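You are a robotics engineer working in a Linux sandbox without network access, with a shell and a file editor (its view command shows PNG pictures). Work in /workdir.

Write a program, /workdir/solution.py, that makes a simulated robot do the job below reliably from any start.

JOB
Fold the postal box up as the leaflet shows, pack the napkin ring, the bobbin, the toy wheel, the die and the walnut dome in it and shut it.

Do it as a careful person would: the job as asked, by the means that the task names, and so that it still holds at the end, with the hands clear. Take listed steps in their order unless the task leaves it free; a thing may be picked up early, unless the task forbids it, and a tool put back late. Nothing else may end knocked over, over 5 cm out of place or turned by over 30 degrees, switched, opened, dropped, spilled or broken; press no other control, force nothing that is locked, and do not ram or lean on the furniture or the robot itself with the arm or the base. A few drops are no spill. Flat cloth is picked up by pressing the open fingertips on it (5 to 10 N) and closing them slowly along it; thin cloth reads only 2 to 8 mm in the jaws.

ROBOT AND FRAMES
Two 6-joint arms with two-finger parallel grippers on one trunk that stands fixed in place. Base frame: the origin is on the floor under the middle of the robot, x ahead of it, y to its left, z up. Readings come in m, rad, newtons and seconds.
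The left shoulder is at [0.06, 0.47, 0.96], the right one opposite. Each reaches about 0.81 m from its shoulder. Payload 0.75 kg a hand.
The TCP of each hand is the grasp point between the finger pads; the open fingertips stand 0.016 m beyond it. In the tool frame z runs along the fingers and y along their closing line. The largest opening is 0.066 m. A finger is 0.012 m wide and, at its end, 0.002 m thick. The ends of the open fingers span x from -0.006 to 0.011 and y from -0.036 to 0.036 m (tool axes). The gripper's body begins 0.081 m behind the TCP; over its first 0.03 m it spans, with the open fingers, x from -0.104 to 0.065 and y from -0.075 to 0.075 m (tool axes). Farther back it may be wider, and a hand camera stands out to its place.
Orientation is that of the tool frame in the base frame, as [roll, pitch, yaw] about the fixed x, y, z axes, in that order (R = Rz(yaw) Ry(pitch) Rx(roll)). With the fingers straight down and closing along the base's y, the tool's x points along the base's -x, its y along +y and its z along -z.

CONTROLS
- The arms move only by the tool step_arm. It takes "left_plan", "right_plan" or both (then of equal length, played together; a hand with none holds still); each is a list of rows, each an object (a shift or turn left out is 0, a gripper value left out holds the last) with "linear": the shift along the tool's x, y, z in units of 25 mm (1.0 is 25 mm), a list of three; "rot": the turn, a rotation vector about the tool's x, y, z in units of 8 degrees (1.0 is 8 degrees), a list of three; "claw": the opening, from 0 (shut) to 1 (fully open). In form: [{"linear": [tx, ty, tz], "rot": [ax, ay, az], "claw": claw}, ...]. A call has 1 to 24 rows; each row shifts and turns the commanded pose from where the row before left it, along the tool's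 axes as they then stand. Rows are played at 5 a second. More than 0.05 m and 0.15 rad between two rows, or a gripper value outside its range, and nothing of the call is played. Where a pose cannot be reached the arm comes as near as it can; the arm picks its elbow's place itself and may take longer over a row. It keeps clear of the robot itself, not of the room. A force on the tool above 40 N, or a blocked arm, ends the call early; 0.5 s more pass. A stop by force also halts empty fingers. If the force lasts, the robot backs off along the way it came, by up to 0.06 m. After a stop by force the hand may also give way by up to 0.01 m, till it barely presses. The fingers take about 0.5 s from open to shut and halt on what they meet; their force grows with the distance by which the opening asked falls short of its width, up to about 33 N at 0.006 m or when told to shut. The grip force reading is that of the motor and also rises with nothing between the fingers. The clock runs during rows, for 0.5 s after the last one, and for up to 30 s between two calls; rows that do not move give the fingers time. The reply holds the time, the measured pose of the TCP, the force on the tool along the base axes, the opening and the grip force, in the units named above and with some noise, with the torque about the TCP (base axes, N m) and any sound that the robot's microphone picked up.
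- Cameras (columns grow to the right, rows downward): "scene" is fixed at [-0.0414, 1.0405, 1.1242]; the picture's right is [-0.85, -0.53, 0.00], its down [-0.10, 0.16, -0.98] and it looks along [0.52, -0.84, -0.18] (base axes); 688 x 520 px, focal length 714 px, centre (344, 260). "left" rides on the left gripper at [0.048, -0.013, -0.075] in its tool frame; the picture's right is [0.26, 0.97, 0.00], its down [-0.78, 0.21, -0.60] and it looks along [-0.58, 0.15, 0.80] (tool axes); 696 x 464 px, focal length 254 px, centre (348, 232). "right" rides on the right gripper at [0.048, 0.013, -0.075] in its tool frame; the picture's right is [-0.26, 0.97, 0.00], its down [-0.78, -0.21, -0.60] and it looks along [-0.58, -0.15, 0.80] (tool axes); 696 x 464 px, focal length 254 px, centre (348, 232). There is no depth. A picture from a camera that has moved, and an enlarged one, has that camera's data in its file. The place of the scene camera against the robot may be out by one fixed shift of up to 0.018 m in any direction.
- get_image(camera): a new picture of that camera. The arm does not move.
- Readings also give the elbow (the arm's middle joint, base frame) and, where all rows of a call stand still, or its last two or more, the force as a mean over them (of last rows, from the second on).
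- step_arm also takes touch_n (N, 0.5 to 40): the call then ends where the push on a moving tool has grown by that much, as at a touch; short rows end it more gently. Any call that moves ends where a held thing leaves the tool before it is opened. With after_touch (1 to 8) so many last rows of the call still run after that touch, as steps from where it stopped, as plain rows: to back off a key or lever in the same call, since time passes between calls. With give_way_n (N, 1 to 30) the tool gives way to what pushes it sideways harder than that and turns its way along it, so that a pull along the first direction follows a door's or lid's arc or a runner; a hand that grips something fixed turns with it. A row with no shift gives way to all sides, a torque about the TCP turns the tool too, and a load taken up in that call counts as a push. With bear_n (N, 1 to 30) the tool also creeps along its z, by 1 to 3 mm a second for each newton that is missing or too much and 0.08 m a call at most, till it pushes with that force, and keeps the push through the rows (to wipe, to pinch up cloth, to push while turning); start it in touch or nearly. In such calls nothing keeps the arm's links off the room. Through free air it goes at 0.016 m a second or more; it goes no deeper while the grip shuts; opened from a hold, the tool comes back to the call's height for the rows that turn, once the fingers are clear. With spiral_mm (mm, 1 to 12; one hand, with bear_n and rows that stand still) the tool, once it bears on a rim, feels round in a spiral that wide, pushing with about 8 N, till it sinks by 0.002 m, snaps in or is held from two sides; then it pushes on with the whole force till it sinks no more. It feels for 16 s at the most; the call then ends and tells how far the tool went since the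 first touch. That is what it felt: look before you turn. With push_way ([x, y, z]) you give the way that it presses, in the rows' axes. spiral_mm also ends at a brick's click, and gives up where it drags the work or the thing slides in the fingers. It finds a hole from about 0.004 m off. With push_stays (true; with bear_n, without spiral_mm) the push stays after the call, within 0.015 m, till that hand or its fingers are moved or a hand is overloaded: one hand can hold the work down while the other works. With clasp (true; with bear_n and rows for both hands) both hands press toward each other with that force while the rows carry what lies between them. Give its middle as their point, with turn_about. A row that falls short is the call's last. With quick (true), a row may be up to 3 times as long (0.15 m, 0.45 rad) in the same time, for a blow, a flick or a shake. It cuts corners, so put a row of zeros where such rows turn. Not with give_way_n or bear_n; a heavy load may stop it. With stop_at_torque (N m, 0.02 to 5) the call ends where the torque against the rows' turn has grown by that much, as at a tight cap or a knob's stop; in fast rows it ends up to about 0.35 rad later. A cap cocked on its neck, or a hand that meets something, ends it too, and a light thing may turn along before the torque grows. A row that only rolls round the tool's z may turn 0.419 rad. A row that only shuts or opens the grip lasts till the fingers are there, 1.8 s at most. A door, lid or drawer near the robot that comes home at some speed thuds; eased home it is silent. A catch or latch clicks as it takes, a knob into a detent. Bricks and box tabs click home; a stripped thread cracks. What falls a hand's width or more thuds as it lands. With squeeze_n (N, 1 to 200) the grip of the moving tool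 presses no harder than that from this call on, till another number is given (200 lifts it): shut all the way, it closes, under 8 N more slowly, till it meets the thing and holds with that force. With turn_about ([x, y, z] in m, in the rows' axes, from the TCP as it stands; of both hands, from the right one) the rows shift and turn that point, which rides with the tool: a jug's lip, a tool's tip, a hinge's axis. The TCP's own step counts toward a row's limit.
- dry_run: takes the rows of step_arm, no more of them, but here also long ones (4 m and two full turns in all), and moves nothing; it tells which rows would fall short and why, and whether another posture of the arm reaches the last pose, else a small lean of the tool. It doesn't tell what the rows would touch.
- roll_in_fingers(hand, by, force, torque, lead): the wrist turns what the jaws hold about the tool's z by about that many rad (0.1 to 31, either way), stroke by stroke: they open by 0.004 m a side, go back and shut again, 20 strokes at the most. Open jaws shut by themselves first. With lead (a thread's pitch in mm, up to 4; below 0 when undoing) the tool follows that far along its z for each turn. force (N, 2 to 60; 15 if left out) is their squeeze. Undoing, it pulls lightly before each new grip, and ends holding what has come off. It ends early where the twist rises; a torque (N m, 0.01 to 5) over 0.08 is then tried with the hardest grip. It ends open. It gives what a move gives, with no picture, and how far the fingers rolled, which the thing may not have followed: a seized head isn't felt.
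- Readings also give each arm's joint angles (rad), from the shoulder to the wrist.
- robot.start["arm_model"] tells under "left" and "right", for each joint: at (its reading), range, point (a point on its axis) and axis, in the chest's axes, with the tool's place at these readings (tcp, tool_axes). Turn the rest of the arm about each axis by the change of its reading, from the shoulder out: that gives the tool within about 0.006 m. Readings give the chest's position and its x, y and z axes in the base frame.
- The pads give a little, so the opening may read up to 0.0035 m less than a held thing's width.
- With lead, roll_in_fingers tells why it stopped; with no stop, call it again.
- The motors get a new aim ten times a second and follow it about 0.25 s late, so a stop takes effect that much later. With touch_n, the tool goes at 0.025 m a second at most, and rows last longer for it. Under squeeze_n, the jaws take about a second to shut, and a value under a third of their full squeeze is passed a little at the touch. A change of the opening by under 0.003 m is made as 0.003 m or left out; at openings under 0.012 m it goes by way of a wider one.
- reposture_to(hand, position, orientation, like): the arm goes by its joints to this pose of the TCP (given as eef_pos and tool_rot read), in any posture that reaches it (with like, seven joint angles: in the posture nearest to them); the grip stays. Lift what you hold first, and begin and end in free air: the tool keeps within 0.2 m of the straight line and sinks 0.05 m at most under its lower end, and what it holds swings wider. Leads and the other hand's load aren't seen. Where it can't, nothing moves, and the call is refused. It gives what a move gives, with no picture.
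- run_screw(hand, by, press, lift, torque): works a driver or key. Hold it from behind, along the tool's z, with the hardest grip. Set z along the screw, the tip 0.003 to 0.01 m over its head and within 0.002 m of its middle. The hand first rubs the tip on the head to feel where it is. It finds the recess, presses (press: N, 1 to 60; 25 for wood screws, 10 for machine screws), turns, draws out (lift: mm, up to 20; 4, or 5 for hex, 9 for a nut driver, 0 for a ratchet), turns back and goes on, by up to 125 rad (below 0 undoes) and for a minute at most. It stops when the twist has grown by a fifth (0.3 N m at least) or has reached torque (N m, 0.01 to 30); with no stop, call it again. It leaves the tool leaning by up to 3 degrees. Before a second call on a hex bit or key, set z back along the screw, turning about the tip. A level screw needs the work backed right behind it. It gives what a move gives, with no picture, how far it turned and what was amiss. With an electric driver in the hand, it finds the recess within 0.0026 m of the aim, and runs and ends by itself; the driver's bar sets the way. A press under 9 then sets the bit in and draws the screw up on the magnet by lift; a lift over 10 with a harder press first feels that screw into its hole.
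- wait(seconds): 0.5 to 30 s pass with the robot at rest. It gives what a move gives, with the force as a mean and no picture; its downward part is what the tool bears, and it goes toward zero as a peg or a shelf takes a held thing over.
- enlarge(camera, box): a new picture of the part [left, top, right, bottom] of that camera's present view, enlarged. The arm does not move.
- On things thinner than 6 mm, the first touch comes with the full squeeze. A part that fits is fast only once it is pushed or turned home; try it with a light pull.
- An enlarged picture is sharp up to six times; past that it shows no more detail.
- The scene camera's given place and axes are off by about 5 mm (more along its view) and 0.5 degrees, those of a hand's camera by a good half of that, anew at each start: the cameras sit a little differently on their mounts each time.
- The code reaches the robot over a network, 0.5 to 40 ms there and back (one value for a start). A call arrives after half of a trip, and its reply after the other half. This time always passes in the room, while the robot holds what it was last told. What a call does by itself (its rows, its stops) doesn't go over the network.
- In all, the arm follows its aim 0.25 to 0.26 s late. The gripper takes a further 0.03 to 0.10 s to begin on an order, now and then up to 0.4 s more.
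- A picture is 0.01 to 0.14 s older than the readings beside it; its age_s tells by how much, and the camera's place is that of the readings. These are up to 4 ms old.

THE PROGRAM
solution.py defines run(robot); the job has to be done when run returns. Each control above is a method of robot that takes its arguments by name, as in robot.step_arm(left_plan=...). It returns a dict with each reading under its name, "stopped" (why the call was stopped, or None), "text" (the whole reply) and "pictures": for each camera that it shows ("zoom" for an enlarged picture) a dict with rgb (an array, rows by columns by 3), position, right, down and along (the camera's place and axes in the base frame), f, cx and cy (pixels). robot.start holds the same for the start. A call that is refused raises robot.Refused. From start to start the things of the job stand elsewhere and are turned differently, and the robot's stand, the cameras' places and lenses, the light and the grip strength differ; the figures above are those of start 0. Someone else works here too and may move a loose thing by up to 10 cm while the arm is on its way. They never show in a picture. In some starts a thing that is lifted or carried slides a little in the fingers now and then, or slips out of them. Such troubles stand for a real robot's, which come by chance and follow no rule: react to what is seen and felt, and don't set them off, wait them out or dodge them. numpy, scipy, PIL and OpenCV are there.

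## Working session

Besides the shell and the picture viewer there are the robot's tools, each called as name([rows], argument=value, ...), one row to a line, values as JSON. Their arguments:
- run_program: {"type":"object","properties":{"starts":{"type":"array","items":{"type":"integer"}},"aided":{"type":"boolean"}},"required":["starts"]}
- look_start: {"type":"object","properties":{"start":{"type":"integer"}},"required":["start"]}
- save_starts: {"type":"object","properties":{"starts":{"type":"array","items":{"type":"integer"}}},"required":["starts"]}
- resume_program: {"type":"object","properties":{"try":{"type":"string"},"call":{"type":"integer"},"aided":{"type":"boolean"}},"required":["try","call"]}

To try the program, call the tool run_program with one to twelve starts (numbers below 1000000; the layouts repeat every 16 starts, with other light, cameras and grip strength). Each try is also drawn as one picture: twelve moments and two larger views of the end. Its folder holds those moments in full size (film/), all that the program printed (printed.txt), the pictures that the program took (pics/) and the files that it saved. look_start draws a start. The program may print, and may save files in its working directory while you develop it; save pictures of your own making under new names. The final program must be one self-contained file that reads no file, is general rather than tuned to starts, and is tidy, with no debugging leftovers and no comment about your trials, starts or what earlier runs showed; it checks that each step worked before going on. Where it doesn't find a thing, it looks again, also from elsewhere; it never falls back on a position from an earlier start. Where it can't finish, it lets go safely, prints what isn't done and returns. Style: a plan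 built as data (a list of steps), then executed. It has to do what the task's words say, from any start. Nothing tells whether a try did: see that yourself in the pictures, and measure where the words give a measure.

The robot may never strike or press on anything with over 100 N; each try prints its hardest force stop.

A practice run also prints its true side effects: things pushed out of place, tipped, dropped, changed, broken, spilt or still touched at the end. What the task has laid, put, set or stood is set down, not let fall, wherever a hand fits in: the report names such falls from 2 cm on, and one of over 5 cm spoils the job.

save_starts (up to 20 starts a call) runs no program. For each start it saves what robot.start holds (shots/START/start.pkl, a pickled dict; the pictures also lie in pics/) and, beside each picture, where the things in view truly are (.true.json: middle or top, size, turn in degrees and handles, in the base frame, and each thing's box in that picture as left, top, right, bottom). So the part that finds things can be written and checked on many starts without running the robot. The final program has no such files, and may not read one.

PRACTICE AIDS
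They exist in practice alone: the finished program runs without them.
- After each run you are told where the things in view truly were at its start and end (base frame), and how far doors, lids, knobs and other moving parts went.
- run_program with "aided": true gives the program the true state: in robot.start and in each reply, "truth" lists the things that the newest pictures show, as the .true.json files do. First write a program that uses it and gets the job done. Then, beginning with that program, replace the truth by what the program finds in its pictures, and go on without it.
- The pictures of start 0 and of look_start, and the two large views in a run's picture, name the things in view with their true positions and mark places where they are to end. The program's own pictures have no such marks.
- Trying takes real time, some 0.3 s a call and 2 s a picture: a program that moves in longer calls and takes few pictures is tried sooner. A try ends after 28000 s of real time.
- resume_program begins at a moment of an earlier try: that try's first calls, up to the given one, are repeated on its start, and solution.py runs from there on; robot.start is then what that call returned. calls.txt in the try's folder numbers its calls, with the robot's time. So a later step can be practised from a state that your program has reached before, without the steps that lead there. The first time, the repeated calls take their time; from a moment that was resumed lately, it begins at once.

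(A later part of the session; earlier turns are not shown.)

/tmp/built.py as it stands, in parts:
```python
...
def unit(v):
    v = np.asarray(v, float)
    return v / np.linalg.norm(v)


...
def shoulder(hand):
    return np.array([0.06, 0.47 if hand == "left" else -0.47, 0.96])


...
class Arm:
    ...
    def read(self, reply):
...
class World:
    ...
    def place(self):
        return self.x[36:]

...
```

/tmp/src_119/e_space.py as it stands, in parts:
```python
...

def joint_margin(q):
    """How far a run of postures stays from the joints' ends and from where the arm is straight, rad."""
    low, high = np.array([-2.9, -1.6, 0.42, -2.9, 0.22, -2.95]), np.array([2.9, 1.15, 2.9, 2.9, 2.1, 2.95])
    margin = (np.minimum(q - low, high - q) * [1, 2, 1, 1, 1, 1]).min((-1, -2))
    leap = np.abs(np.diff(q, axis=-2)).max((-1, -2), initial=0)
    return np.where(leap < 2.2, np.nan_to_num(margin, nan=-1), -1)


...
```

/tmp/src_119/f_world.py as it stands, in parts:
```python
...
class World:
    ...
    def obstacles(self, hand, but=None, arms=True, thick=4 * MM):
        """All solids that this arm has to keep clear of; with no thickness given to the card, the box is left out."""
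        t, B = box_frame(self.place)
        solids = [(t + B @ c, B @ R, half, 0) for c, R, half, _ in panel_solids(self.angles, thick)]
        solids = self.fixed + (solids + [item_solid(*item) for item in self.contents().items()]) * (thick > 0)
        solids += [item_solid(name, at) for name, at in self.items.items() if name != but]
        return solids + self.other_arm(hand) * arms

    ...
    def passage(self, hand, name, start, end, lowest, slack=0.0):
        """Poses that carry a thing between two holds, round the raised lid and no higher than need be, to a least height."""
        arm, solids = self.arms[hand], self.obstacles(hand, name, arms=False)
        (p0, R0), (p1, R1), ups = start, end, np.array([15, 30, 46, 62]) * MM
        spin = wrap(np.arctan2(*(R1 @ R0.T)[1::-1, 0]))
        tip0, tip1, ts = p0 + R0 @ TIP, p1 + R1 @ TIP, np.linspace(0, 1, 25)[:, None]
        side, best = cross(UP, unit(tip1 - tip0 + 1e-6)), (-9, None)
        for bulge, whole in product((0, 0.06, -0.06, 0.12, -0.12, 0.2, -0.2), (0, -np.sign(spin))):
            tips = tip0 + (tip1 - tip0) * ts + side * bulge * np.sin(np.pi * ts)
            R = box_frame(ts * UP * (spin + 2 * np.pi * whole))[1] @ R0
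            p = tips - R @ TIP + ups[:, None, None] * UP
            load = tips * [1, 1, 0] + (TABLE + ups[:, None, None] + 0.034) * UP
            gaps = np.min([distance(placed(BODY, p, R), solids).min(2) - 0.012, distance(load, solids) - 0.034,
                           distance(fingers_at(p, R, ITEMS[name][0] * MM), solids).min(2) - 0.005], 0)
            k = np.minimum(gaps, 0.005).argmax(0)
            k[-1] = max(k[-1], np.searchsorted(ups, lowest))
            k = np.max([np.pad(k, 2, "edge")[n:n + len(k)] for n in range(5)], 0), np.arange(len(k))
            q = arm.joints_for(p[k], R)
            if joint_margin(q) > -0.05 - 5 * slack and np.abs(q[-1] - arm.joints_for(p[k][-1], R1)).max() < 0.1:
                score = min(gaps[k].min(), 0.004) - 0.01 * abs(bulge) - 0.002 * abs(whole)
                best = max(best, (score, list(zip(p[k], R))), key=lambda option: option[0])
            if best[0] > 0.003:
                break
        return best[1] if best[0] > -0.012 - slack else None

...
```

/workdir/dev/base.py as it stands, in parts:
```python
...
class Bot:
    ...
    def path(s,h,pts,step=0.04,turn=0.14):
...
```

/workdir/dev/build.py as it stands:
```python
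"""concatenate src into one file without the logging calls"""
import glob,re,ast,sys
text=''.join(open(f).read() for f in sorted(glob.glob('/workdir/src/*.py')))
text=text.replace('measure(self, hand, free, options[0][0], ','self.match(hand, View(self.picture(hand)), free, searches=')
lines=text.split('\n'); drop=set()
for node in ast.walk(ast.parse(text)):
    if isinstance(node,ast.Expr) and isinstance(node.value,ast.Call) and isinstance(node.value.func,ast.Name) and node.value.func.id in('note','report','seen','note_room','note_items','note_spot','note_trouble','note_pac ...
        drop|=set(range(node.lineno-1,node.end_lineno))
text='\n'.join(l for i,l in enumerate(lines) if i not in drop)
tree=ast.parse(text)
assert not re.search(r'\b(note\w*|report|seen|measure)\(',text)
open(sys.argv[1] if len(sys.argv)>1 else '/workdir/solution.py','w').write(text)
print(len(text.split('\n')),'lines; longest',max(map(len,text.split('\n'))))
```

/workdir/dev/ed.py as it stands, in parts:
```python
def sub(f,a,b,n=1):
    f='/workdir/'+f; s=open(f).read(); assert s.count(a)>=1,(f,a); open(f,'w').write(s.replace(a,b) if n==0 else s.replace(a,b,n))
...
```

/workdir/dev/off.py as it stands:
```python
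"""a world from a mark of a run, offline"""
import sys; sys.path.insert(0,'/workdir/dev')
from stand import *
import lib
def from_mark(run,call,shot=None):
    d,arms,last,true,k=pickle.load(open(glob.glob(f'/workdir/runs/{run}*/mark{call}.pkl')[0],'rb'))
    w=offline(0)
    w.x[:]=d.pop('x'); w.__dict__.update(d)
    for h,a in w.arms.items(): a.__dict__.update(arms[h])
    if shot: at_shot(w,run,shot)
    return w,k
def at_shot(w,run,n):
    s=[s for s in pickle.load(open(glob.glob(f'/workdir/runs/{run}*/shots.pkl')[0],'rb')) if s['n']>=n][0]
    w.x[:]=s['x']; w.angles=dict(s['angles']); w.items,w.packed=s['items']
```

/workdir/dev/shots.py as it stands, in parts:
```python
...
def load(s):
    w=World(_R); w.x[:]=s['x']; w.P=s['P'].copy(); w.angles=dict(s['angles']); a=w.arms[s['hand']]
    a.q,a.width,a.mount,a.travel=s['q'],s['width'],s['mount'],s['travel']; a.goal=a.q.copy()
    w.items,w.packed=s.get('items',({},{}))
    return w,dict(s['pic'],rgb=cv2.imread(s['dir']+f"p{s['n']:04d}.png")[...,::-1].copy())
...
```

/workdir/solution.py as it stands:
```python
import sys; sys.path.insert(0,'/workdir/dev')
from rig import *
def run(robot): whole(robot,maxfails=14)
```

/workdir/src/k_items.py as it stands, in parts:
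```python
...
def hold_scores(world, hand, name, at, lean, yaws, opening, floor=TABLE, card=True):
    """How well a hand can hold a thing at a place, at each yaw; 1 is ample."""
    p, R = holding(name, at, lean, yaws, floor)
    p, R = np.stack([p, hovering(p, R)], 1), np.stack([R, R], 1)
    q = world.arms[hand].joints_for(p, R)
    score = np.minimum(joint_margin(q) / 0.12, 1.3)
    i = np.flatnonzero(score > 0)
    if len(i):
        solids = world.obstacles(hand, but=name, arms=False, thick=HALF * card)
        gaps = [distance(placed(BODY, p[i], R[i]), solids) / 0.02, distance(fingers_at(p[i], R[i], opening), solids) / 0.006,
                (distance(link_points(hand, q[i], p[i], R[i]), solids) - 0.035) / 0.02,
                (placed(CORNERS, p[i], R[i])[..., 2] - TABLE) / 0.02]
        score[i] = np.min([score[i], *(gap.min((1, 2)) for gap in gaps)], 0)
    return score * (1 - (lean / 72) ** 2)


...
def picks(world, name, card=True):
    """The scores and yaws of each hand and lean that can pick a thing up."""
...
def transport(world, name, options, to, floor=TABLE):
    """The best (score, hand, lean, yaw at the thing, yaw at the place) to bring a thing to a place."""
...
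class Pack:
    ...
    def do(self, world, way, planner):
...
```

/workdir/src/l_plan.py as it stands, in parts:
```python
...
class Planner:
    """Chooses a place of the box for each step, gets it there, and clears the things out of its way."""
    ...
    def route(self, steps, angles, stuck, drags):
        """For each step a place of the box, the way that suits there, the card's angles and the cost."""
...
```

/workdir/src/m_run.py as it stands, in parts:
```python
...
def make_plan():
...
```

```bash
cd /workdir && cat src/d_arm.py; python - <<'E'
import pickle,glob
f=sorted(glob.glob('/workdir/shots/*/start.pkl'))[0]
s=pickle.load(open(f,'rb'))
for j in s['arm_model']['left']['joints'] if 'joints' in s['arm_model']['left'] else s['arm_model']['left']: print(j)
E
```

```text
# ---------------------------------------------------------------- the arms

JOINTS = [0, 1, 3, 4, 5, 6]     # the six real joints among the seven readings
STIFFNESS = np.array([140, 265, 250, 55, 170, 24])              # N m / rad
DRAG = np.array([2, 20, 6, 2.5, 3.5, 2.5]) * 1e-3               # lag of a joint that moves on, rad
PRESSED_DRAG = np.array([2, 10, 5, 3, 5, 3]) * 1e-3             # the same while a press takes the arm's weight
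PRESSED_BIAS = np.array([0, 16, -6, 0, 0, 0]) * 1e-3
SLACK = np.array([1.2, 5, 6, 3.5, 4, 4]) * 1e-3                 # how much the lag differs from place to place
OPEN = 0.066                    # largest opening
TIP = np.array([2.75, 0, 16]) * MM                              # between the fingertips, tool frame


def shoulder(hand):
    return np.array([0.06, 0.47 if hand == "left" else -0.47, 0.96])


def forward(hand, q):
    """TCP, tool axes and Jacobian at these joint angles."""
    s = -1 if hand == "left" else 1
    p, R, points, spin = shoulder(hand), np.eye(3), [], []
    links = ((0, 0, 0), (0.06, 0, 0.3), (0, 0, 0.3), (0, 0, 0), (0, 0, 0), (0, 0, 0.2))
    for angle, axis, link in zip(q, (s * UP, Y_, Y_, s * UP, Y_, s * UP), links):
        points.append(p)
        spin.append(R @ axis)
        R = R @ turn(axis * angle)
        p = p + R @ link
    return p, R, np.vstack([np.cross(spin, p - np.array(points)).T, np.array(spin).T])


def inverse(hand, p, R):
    """Joint angles (elbow up, wrist bent down) for tool poses; NaN where they are out of reach."""
    s = -1 if hand == "left" else 1
    w = p - 0.2 * R[..., 2] - shoulder(hand)
    r = np.hypot(w[..., 0], w[..., 1])
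    far, upper, bend = np.hypot(r, w[..., 2]), np.hypot(0.06, 0.3), np.arctan2(0.06, 0.3)
    with np.errstate(invalid="ignore"):
        lift = np.arctan2(r, w[..., 2]) - np.arccos((upper ** 2 + far ** 2 - 0.09) / (2 * upper * far)) - bend
        elbow = np.pi - np.arccos((upper ** 2 + 0.09 - far ** 2) / (0.6 * upper)) + bend
    waist = np.arctan2(w[..., 1], w[..., 0])
    cw, sw, ce, se = np.cos(waist), np.sin(waist), np.cos(lift + elbow), np.sin(lift + elbow)
    forearm = np.stack([np.stack(row, -1) for row in (
        (cw * ce, sw * ce, -se), (-sw, cw, 0 * cw), (cw * se, sw * se, ce))], -2)
    M = forearm @ R
    return np.stack([s * waist, lift, elbow, s * np.arctan2(M[..., 1, 2], M[..., 0, 2]),
                     np.arccos(np.clip(M[..., 2, 2], -1, 1)), s * np.arctan2(M[..., 2, 1], -M[..., 2, 0])], -1)


def sag(q):
    """The lag that the arm's own weight causes."""
    return np.array([0, -8 - 22 * np.sin(q[1] + 0.2), -5, 0, 0, 0]) * 1e-3


def force_of(J, lag):
    """The force that a lag of the three big joints stands for."""
    return np.linalg.solve(J[:3, :3].T, (STIFFNESS * lag)[:3])


class Arm:
    """One arm: its readings, its calibration, and moves that allow for its joints' friction."""

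    def __init__(self, robot, hand, errors):
        self.robot, self.hand = robot, hand
        self.errors = errors    # joint offsets, tool shift, base shift, and what is left over near here
        self.clicked = False
        self.read(robot.start)
        self.doubt = np.diag(np.r_[np.zeros(6), SLACK ** 2])    # covariance of the command's shift and turn, and the bias
        self.guess_command(sag(self.q) / 2)
        self.goal = self.q.copy()
        self.opening = OPEN
        self.sense = np.zeros(6)                                # the way that each joint last moved
        self.bias = np.zeros(6)                                 # lag that is left in free air near here
        self.trim = np.zeros(6)                                 # lag that is left under a press
        self.boost = 0.0                                        # force that a press has fallen short by
        self.lead = np.zeros(6)                                 # how far the last aim lay beyond the goal
        self.travel = 0.0
        self.eased = 0                                          # how often a pinning press was too hard and was eased
        self.mount = nominal_mount(hand)
        self.load = None                                        # the name and the width of what it carries, and its way
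        self.other = None                                       # the other arm
        self.view = None                                        # a view with the open fingers in it

    def read(self, reply):
        h = self.hand
        R = Rotation.from_euler("xyz", reply[h + "_tool_rot"]).as_matrix()
        self.q = inverse(h, np.array(reply[h + "_eef_pos"]), R)
        joints = np.array(reply[h + "_joint angles"])[JOINTS]
        if not np.abs(self.q - joints).max() < 0.02:
            self.q = joints
        self.force = np.array(reply.get(h + "_mean force", reply[h + "_force"]))
        self.torque = np.array(reply[h + "_wrist_torque"])
        self.width = reply[h + "_grip_width"]
        self.squeeze = reply[h + "_finger_force"]
        self.clicked |= bool(re.search("heard:.*click", reply["text"]))

    def guess_command(self, lead):
        """Rows count from the robot's commanded pose, which is not told. It lies about so far beyond the joints."""
        self.command = forward(self.hand, self.q + lead)[:2]
        self.doubt[:6] = self.doubt[:, :6] = 0
        self.doubt[:6, :6] = np.diag([4 * MM] * 3 + [0.015] * 3) ** 2

    def forget(self, share):
        """The bias holds less well, the farther the arm goes."""
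        keep = np.r_[np.ones(6), np.full(6, np.exp(-share))]
        self.bias = self.bias * keep[6:]
        self.doubt = self.doubt * np.outer(keep, keep) + np.diag(np.r_[SLACK, SLACK] ** 2 * (1 - keep ** 2))

    def pose(self, q=None):
        """Best estimate of the true TCP and tool axes."""
        e = self.errors
        p, R, _ = forward(self.hand, (self.q if q is None else q) + e[:6])
        return p + R @ e[6:9] + e[9:12] + e[12:15], turn(e[15:18]) @ R

    def tip(self, finger=0):
        """Where a fingertip (1 or -1 along the tool's y), or the point between them, is."""
        p, R = self.pose()
        return p + R @ (TIP + Y_ * finger * self.width / 2)

    def joints_for(self, p, R):
        e = self.errors
        R = turn(-e[15:18]) @ R
        return inverse(self.hand, p - R @ e[6:9] - e[9:12] - e[12:15], R) - e[:6]

    def rows(self, q, opening, force=0.0, finger=0, shove=np.zeros(3)):
        """Rows that lead on to these joint angles, with what friction and a press on a fingertip ask for."""
        change = q - self.goal
        self.sense = np.clip(self.sense + change / 0.002, -1, 1)
        self.travel += np.abs(change).max()
        self.forget(np.abs(change).max())
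        self.goal = q
        _, R, J = forward(self.hand, q)
        lever = R @ (TIP + Y_ * finger * self.width / 2)
        aim = q + sag(q) + self.bias + self.trim + DRAG * self.sense
        if force:
            load = -J.T @ np.r_[UP, cross(lever, UP)] / STIFFNESS
            aim += min(force / 14, 1) * PRESSED_BIAS + (PRESSED_DRAG - DRAG) * self.sense
            aim += load * force + load * (self.boost + force_of(J, self.trim)[2]) * [1, 1, 1, 0, 0, 0]
        aim += J.T @ np.r_[shove, cross(lever, shove)] / STIFFNESS
        self.lead = aim - q
        return self.rows_to(*forward(self.hand, aim)[:2], opening)

    def rows_to(self, p, R, opening):
        (p0, R0), rows = self.command, []
        shift, spin = p - p0, turn_of(R0.T @ R)
        n = int(max(np.linalg.norm(shift) / 0.049, np.linalg.norm(spin) / 0.145)) + 1
        for k in range(n):
            rows.append({"linear": (R0.T @ shift / n / 0.025).tolist(), "rot": (spin / n / (8 * DEG)).tolist()})
            if opening != self.opening:
                rows[-1]["claw"] = float(np.clip((self.opening + (opening - self.opening) * (k + 1) / n) / OPEN, 0, 1))
            R0 = R0 @ turn(spin / n)
        self.command, self.opening = (p, R), opening
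        return rows

    def send(self, rows, **options):
        """Play rows and give the row that they were stopped in, if any. A stop leaves both arms without their aims."""
        reply, other = self.robot.step_arm(**{self.hand + "_plan": rows}, **options), self.other
        self.read(reply)
        other.read(reply)
        stopped, aim = reply["stopped"], other.command
        if stopped:
            self.goal, self.opening = self.q.copy(), self.width
            for arm in (self, other):
                arm.guess_command(sag(arm.q) / 2)
        elif any("out of reach" in key for key in reply):       # the aim has been cut short too
            short = np.linalg.norm(self.pose(self.goal)[0] - self.pose()[0])
            self.goal = self.q.copy()
            self.guess_command(self.lead)
            if short > 0.03:
                raise Stopped(f"the {self.hand} arm could not go on")
        if self.load and (self.width < self.load[1] - 5 * MM or "left the tool" in (stopped or "")):
            name, self.load = self.load[0], None
            raise Failed(f"the {name} slipped out")
        if not stopped:
            return None
        if "left the tool" not in stopped:
            if f"({other.hand} hand)" not in stopped or other.eased > 2:
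                other.goal = other.q.copy()
                raise Stopped(f"a move of the {self.hand} arm was {stopped}")
            other.eased, aim = other.eased + 1, raised(aim, 3 * MM)
        other.send(other.rows_to(*aim, other.opening))
        row = re.search(r"row (\d+)", stopped)
        return int(row[1]) if row else len(rows)

    def play(self, path, **options):
        """Go through a list of aims. Card that leaves the fingers is no reason to stay stopped."""
        path = list(path)
        while path:
            rows, ends = [], []
            while len(ends) < len(path) and len(rows) < 19:
                rows += self.rows(*path[len(ends)])
                ends.append(len(rows))
            row = self.send(rows, **options)
            del path[:len(ends) if row is None else np.searchsorted(ends, row)]

    def line(self, poses, opening, step, spin):
        """Joint angles and openings along straight lines through poses, each (p, R) or (p, R, opening)."""
        (p0, R0), o0, path = self.pose(self.goal), self.opening, []
        for p, R, *given in poses:
            o = given[0] if given else o0 if opening is None else opening
            w = turn_of(R0.T @ R)
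            n = int(max(np.linalg.norm(p - p0) / step, np.linalg.norm(w) / spin)) + 1
            for t in np.arange(1, n + 1) / n:
                q = self.joints_for(p0 + (p - p0) * t, R0 @ turn(w * t))
                if np.isnan(q).any():
                    raise Failed(f"out of the {self.hand} arm's reach")
                path.append((q, o if t == 1 else o0 + (o - o0) * t))
            p0, R0, o0 = p, R, o
        return path

    def learn(self, start):
        """After a move in free air, share the miss out between the bias and the command that is on record."""
        if np.linalg.norm(self.pose(self.goal)[0] - self.pose()[0]) > 0.028:
            self.goal = self.q.copy()
            self.guess_command(self.lead)
            raise Failed(f"the {self.hand} arm fell short")
        (p, _, J), centre, lever = forward(self.hand, self.q), shoulder(self.hand), np.eye(6)
        lever[:3, 3:] = -skew(p - centre)
        H = np.c_[-np.linalg.lstsq(J, lever, rcond=0.01)[0], np.eye(6)]
        moved = (np.abs(self.q - start) > 0.004) & (np.abs(self.sense) == 1)
        noise = np.array([1.5, 3, 3, 2.5, 2.5, 2.5]) * np.where(moved, 1e-3, 2e-3)
        gain = self.doubt @ H.T @ np.linalg.inv(H @ self.doubt @ H.T + np.diag(noise ** 2))
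        shift, spin, bias = np.split(gain @ np.clip(self.goal - self.q, -0.03, 0.03), [3, 6])
        self.command = centre + shift + turn(spin) @ (self.command[0] - centre), turn(spin) @ self.command[1]
        self.doubt = self.doubt - gain @ H @ self.doubt + np.diag([0.1 * MM] * 3 + [3e-4] * 3 + [0] * 6) ** 2
        self.bias = self.bias + bias
        self.forget(0.1)

    def move(self, poses, opening=None, step=6 * MM, spin=3 * DEG, rest=1, free=False, **options):
        """Go along straight lines through true tool poses."""
        start, path = self.q, self.line(poses, opening, step, spin)
        self.trim, self.boost = np.zeros(6), 0.0
        self.play(path + path[-1:] * rest, **options)
        if free:
            self.learn(start)

    def press(self, poses, force, finger=0, opening=None, step=6 * MM, spin=3 * DEG, shove=np.zeros(3), **options):
        """Go through poses while a fingertip bears down; what is amiss is made up for in the next call."""
        if not self.trim.any():
            self.sense[1:3] = 0
        qs, openings = zip(*self.line(poses, opening, step, spin))
        if openings[-1] != self.opening:                        # the fingers answer a row sooner than the arm
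            qs, openings = qs + qs[-1:], (self.opening,) + openings
        self.play([(q, o, force, finger, shove) for q, o in zip(qs, openings)], **options)
        self.adapt(force)

    def trace(self, poses, finger, shove, most=14.0, **options):
        """Go through poses against a load on a fingertip; what the arm is off by is made up for in the next call."""
        path = [(self.joints_for(p, R), opening, 0, finger, shove) for p, R, opening in poses]
        if np.isnan([step[0] for step in path]).any():
            raise Failed(f"out of the {self.hand} arm's reach")
        self.play(path + path[-1:], **options)
        self.trim = self.trim + 0.5 * (self.goal - self.q)
        self.trim *= min(1, most / np.linalg.norm(force_of(forward(self.hand, self.q)[2], self.trim)))

    def insist(self, pose, finger, shove, within=2 * MM, tries=3):
        """Keep at a pose till the fingertip is there."""
        for _ in range(tries):
            if np.linalg.norm(pose[0] + pose[1] @ (TIP + Y_ * finger * self.width / 2) - self.tip(finger)) < within:
                break
            self.trace([pose], finger, shove)

    def bear(self, pose, force, finger=0, shares=(0.5, 0.85, 1)):
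        """Build up a press at one pose. What the resting joints' friction holds back comes once they move."""
        for share in shares:
            self.press([pose], force * share, finger)
            self.boost = min(self.boost, 3)
            if self.force[2] > force - 2:
                break

    def adapt(self, force):
        J, miss = forward(self.hand, self.q)[2], self.goal - self.q
        miss -= np.linalg.lstsq(J, np.eye(6)[2] * (J[2] @ miss), rcond=0.01)[0]
        self.trim = np.clip(self.trim + 0.6 * miss, -0.06, 0.06)
        self.boost = np.clip(self.boost + 0.6 * (force - self.force[2]), -14, 14)

    def swing(self, postures, opening=None):
        """A move by the joints, in free air."""
        corners = np.array([self.goal, *np.atleast_2d(postures)])
        if np.isnan(corners).any():
            raise Failed(f"out of the {self.hand} arm's reach")
        start, self.trim = self.q, np.zeros(6)
        way = np.r_[0, np.cumsum((np.abs(np.diff(corners, axis=0)) * [1, 1, 1, 0.6, 0.6, 0.6]).max(1) + 1e-9)]
        n = int(way[-1] / 0.07) + 2
        at = way[-1] * (1 - np.cos(np.pi * np.r_[1:n + 1, n] / n)) / 2
        opening = self.opening if opening is None else opening
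        self.play([(np.array([np.interp(s, way, joint) for joint in corners.T]), opening) for s in at])
        self.learn(start)

    def settle(self, p, R, within=0.8 * MM, tries=3):
        """Come to rest at a pose in free air."""
        for _ in range(tries):
            self.move([(p, R)], free=True)
            now, axes_now = self.pose()
            if np.linalg.norm(now - p) < within and np.linalg.norm(turn_of(axes_now @ R.T)) < 0.7 * DEG:
                break

    def grip(self, opening, **options):
        for _ in range(2):
            if self.send([{"linear": [0, 0, 0], "claw": opening / OPEN}, {"linear": [0, 0, 0]}], **options) is None:
                break
        self.opening = opening
at
range
point
axis
slides
tcp
tool_axes
```

```bash
cd /workdir && python - <<'E'
import pickle,glob
f=sorted(glob.glob('/workdir/shots/*/start.pkl'))[0]
s=pickle.load(open(f,'rb'))
m=s['arm_model']['left']
print(m['range'])
E
cat src/h_things.py | sed -n 95,184p
```

```text
[[-3.05433, 3.05433], [-1.81514, 1.22173], [0.0, 0.0], [0.03491, 3.10669], [-3.05433, 3.05433], [-1.8326, 2.19911], [-3.05433, 3.05433]]
        free = (distance(GRID, [self.world.table]) < -0.008) & (distance(GRID + UP * 0.014, self.world.fixed) > 0.008)
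        for _ in range(len(ITEMS) + 3):
            score, at, _ = best_spot(plane, [(0, shape([circle(20) * 0.02]))], free)
            if score < 0.3:
                break
            free &= np.linalg.norm(GRID[..., :2] - at, axis=2) > 0.03
            yield self.judge(names, at)


def identify(world, names, sightings, least=0.55):
    """Give the things the sightings that suit them best. Gives the names that are left without a good one."""
    blobs = []
    for best, sighting in sorted(((min(fits, key=lambda fit: fit[0]), fits) for fits in sightings), key=lambda both: both[0][0]):
        if all(np.linalg.norm((best[2] - at)[:2]) > 0.03 for at, _ in blobs):
            blobs.append((best[2], sighting))
    costs = np.array([[fit[0] for fit in sighting] for _, sighting in blobs]).reshape(-1, len(names))
    fits = {names[j]: blobs[i][1][j] for i, j in zip(*linear_sum_assignment(costs))}
    note_items(world, fits)
    world.items.update({name: at for name, (_, score, at) in fits.items() if score > least})
    return [name for name in names if name not in fits or fits[name][1] <= least]


def find_items(world, names, near=None):
    """Look for these things round where they were last seen, or else near a place, and then all over the table.

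    Gives the names of those that stay hidden. The hands keep clear of where these were, and look again before taking one.
    """
    pts = GRID[::8, ::8].reshape(-1, 3)
    pts = pts[(distance(pts, [world.table]) < -0.01) & (distance(pts + UP * 0.02, world.fixed) > 0.01)]
    unseen, sightings, missing = np.ones(len(pts)), [], names
    for attempt, least in enumerate((0.72, 0.66, 0.6, 0.55, 0.5, 0.45, 0.45)):
        last = np.array([world.items.get(name, near)[:2] for name in missing])
        hands = sorted(HANDS, key=lambda hand: np.linalg.norm(shoulder(hand)[:2] - last.mean(0)) + 0.1 * (hand == "left"))
        hand, apart = hands[attempt % 3 == 2], np.linalg.norm(pts[:, None, :2] - last, axis=2)
        world.rest(world.arms[hand].other.hand)
        worth = unseen * np.exp(-apart / (0.04 + 0.025 * attempt)).sum(1)
        view, shows = overlook(world, hand, pts, worth, 0.28 + 0.02 * attempt, TABLE + 0.13)
        unseen *= 1 - 0.85 * shows
        if view:
            world.match(hand, view, searches=())
            sightings += Search(world, hand, view, names).sightings(names)
        missing = identify(world, names, sightings, least)
        if not missing:
            break
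    for name in names:
        if name in world.items:
            world.record(name, world.items[name])
        elif name not in world.packed:
            raise Failed(f"the {name} is not to be seen")
    return missing


def spot(world, hand, name):
    """Measure a thing's place from close by. If it is gone, or is another thing, find all anew."""
    was, names = world.items[name], list(world.items)
    search = Search(world, hand, View(world.picture(hand)), [name])
    score, at = search.fit(name, was)
    costs = {other: fit[0] for other, fit in zip(names, search.judge(names, at))}
    note_spot(world, name, score, at, costs)
    if score > 0.55 and costs[name] < min(costs.values()) + 3:
        world.items[name] = at
    elif name in find_items(world, names):
        raise Failed(f"the {name} is not to be seen")
    else:
        raise Moved(f"the {name} was not where it had been seen")


def check_contents(world, hand):
    """Look into the box, and search for any thing that is not where it was put."""
    view = View(world.picture(hand))
    gone = {name: at for name, at in world.contents().items() if Search(world, hand, view, [name]).gone(name, at)}
    note_packed(world, gone)
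    for name, at in gone.items():
        world.items[name] = at
        del world.packed[name]
    if gone:
        find_items(world, list(world.items))


def survey(world):
    """Find everything, and with that the errors of both arms."""
    views, names = first_looks(world), list(ITEMS)
    for hand in (views[-1][0], world.arms[views[-1][0]].other.hand, None):
        world.items = {}
        find_room(world, views)
        identify(world, names, [fits for by, q, view in views for fits in Search(world, by, view, names, q).sightings(names)])
        if hand:
            world.rest(world.arms[hand].other.hand)
            world.inspect(hand)
    find_items(world, names, world.to_base((X_ * 0.3, np.eye(3)))[0])
```

```bash
cd /workdir && cat > /tmp/e2.py <<'E'
import sys; sys.path.insert(0,'/workdir/dev')
from ed import *
sub('src/e_space.py','''def joint_margin(q):
    """How far a run of postures stays from the joints' ends and from where the arm is straight, rad."""
    low, high = np.array([-2.9, -1.6, 0.42, -2.9, 0.22, -2.95]), np.array([2.9, 1.15, 2.9, 2.9, 2.1, 2.95])
''','''def joint_margin(q, stretched=False):
    """How far a run of postures stays from the joints' ends and from where the arm is straight, rad."""
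    low, high = np.array([-2.9, -1.6, 0.42, -2.9, 0.22, -2.95]), np.array([2.9, 1.15, 2.9, 2.9, 2.1, 2.95])
    if stretched:                                               # all the reach that there is
        low[4], high[1] = 0.1, 1.225
''')
sub('src/k_items.py','''    score = np.minimum(joint_margin(q) / 0.12, 1.3)
    i = np.flatnonzero(score > 0)
    if len(i):
        solids = world.obstacles(hand, but=name''','''    score = np.minimum(np.maximum(joint_margin(q) / 0.12, joint_margin(q, True) / 2), 1.3)
    i = np.flatnonzero(score > 0)
    if len(i):
        solids = world.obstacles(hand, but=name''')
sub('src/f_world.py','if joint_margin(q) > -0.05 - 5 * slack and','if joint_margin(q, joint_margin(q[:1]) < 0.1) > -0.05 - 5 * slack and')
E
python /tmp/e2.py; cat > /tmp/r92.py <<'E'
import sys,time; sys.path.insert(0,'/workdir/dev')
from off import *
np.set_printoptions(linewidth=200,suppress=True,precision=3)
w,k=from_mark('121_start92',899)
name='walnut dome'; at=w.items[name].copy()
d=unit(np.r_[at[:2]-shoulder('left')[:2],0])
for s in (-40,-30,-20,-10,0,5,10,15):
    w.items[name]=at+d*s*MM
    print(s,{k:round(float(s.max()),3) for k,(s,y) in picks(w,name).items()})
w.items[name]=at
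plan=make_plan(); P=Planner(w)
r=P.route(plan[27:],w.angles,set(),0); print([(x[0].round(3),x[4]) for x in r])
import lib
def fake(world,name,to,slot=None):
    c=transport(world,name,picks(world,name),to,TABLE+2*HALF*(slot is not None)); print('carry',name,to,slot,c); world.items[name]=np.r_[to[:2],0]; return c and c[1]
lib.carry=fake; lib.check_contents=lambda *a:None
t=time.time(); plan[27].do(w,None,P); print(time.time()-t)
E
python /tmp/r92.py
```

```text
-40 {('left', 34): 0.086, ('left', -34): 0.045, ('left', 42): 0.243, ('left', -42): 0.522, ('left', -49): 0.14, ('left', -56): 0.038}
-30 {('left', 34): 0.011, ('left', 42): 0.243, ('left', -42): 0.194, ('left', -49): 0.039, ('left', -56): 0.012}
-20 {('left', 42): 0.038, ('left', -42): 0.026, ('left', -49): 0.135}
-10 {('left', -49): 0.023}
0 {}
5 {}
10 {}
15 {}
[(array([ 0.428, -0.051,  0.975]), np.float64(8.0)), (array([ 0.428, -0.051,  0.975]), np.float64(0.06426370028452448)), (array([ 0.428, -0.051,  0.975]), np.float64(6.400000000000017e-05))]
carry walnut dome [0.452 0.016 0.741] [0.032 0.034] None
0.46964025497436523
```

```bash
cd /workdir && cat >> /tmp/r92.py <<'E'
w.items[name]=at; w.place[:]=r[0][0]; plan=make_plan(); P=Planner(w)
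for s in (-20,-10,0,5,10,15):
    w.items[name]=at+d*s*MM
    print(s,{k:round(float(s.max()),3) for k,(s,y) in picks(w,name).items()},{k:round(float(s.max()),3) for k,(s,y) in picks(w,name,False).items()})
w.items[name]=at
r=P.route(plan[27:],w.angles,set(),0); print([(x[0].round(3),x[4]) for x in r])
t=time.time(); plan[27].do(w,None,P); print(time.time()-t)
E
python /tmp/r92.py | tail -11
```

```text
0.4578375816345215
-20 {('left', 42): 0.038, ('left', -42): 0.027, ('left', -49): 0.143, ('left', -56): 0.008} {('left', 42): 0.038, ('left', -42): 0.027, ('left', -49): 0.143, ('left', -56): 0.018}
-10 {('left', -49): 0.024, ('left', -56): 0.01} {('left', -49): 0.024, ('left', -56): 0.01}
0 {('left', -56): 0.01} {('left', -56): 0.01}
5 {} {}
10 {} {}
15 {} {}
[(array([ 0.428, -0.051,  0.975]), np.float64(8.0)), (array([ 0.428, -0.051,  0.975]), np.float64(0.06426370028452448)), (array([ 0.428, -0.051,  0.975]), np.float64(6.400000000000017e-05))]
carry walnut dome [0.598 0.105] None (np.float64(0.008566157340013094), 'left', -56, np.float64(1.0471975511965976), np.float64(1.8325957145940461))
carry walnut dome [ 0.418 -0.005  0.741] [0.032 0.034] (np.float64(0.35550624762502525), 'left', -24, np.float64(1.3089969389957472), np.float64(1.0471975511965976))
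5.662055969238281
```

```bash
cd /workdir && cp -r src /tmp/src_122 && python dev/build.py && python -c "import ast;ast.parse(open('solution.py').read())" && wc -l solution.py && grep -n -i -E "note|truth|debug|pickle|open\(|report\(|seen\(|trial|start [0-9]|TODO" solution.py | head -20; sed -n 1,40p solution.py; awk 'length>135' solution.py | wc -l; grep -n "print(" solution.py
```

```text
3135 lines; longest 139
3134 solution.py
import re
from contextlib import suppress
from copy import copy
from itertools import product

import cv2
import numpy as np
from scipy.linalg import block_diag
from scipy.optimize import least_squares, linear_sum_assignment
from scipy.spatial import cKDTree
from scipy.spatial.distance import cdist
from scipy.spatial.transform import Rotation

MM = 1e-3
DEG = np.pi / 180
X_, Y_, UP = np.eye(3)
TABLE = 0.74                    # height of the table top
HALF = 1.5 * MM                 # half the thickness of the card


class Failed(Exception):
    """A step could not be carried out."""

    weight = 1.0                # how much of a try it uses up


class Stopped(Failed):
    """A move was stopped by a force on the tool."""

    weight = 0.5


class Moved(Failed):
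    """Something is not where it was last seen, so the step has to be planned anew."""

    weight = 0.25


def cross(a, b):
    return np.array([a[1] * b[2] - a[2] * b[1], a[2] * b[0] - a[0] * b[2], a[0] * b[1] - a[1] * b[0]])
1
2396:            print("The flap has come down on the front wall: tucking it again.")
3112:            print(f"Trying to {step.what}: {trouble}.")
3127:        print("The box is folded, packed and shut.")
3129:        print(f"Giving up: {trouble}. Not done: {'; '.join(step.what for step in plan)}.")
```

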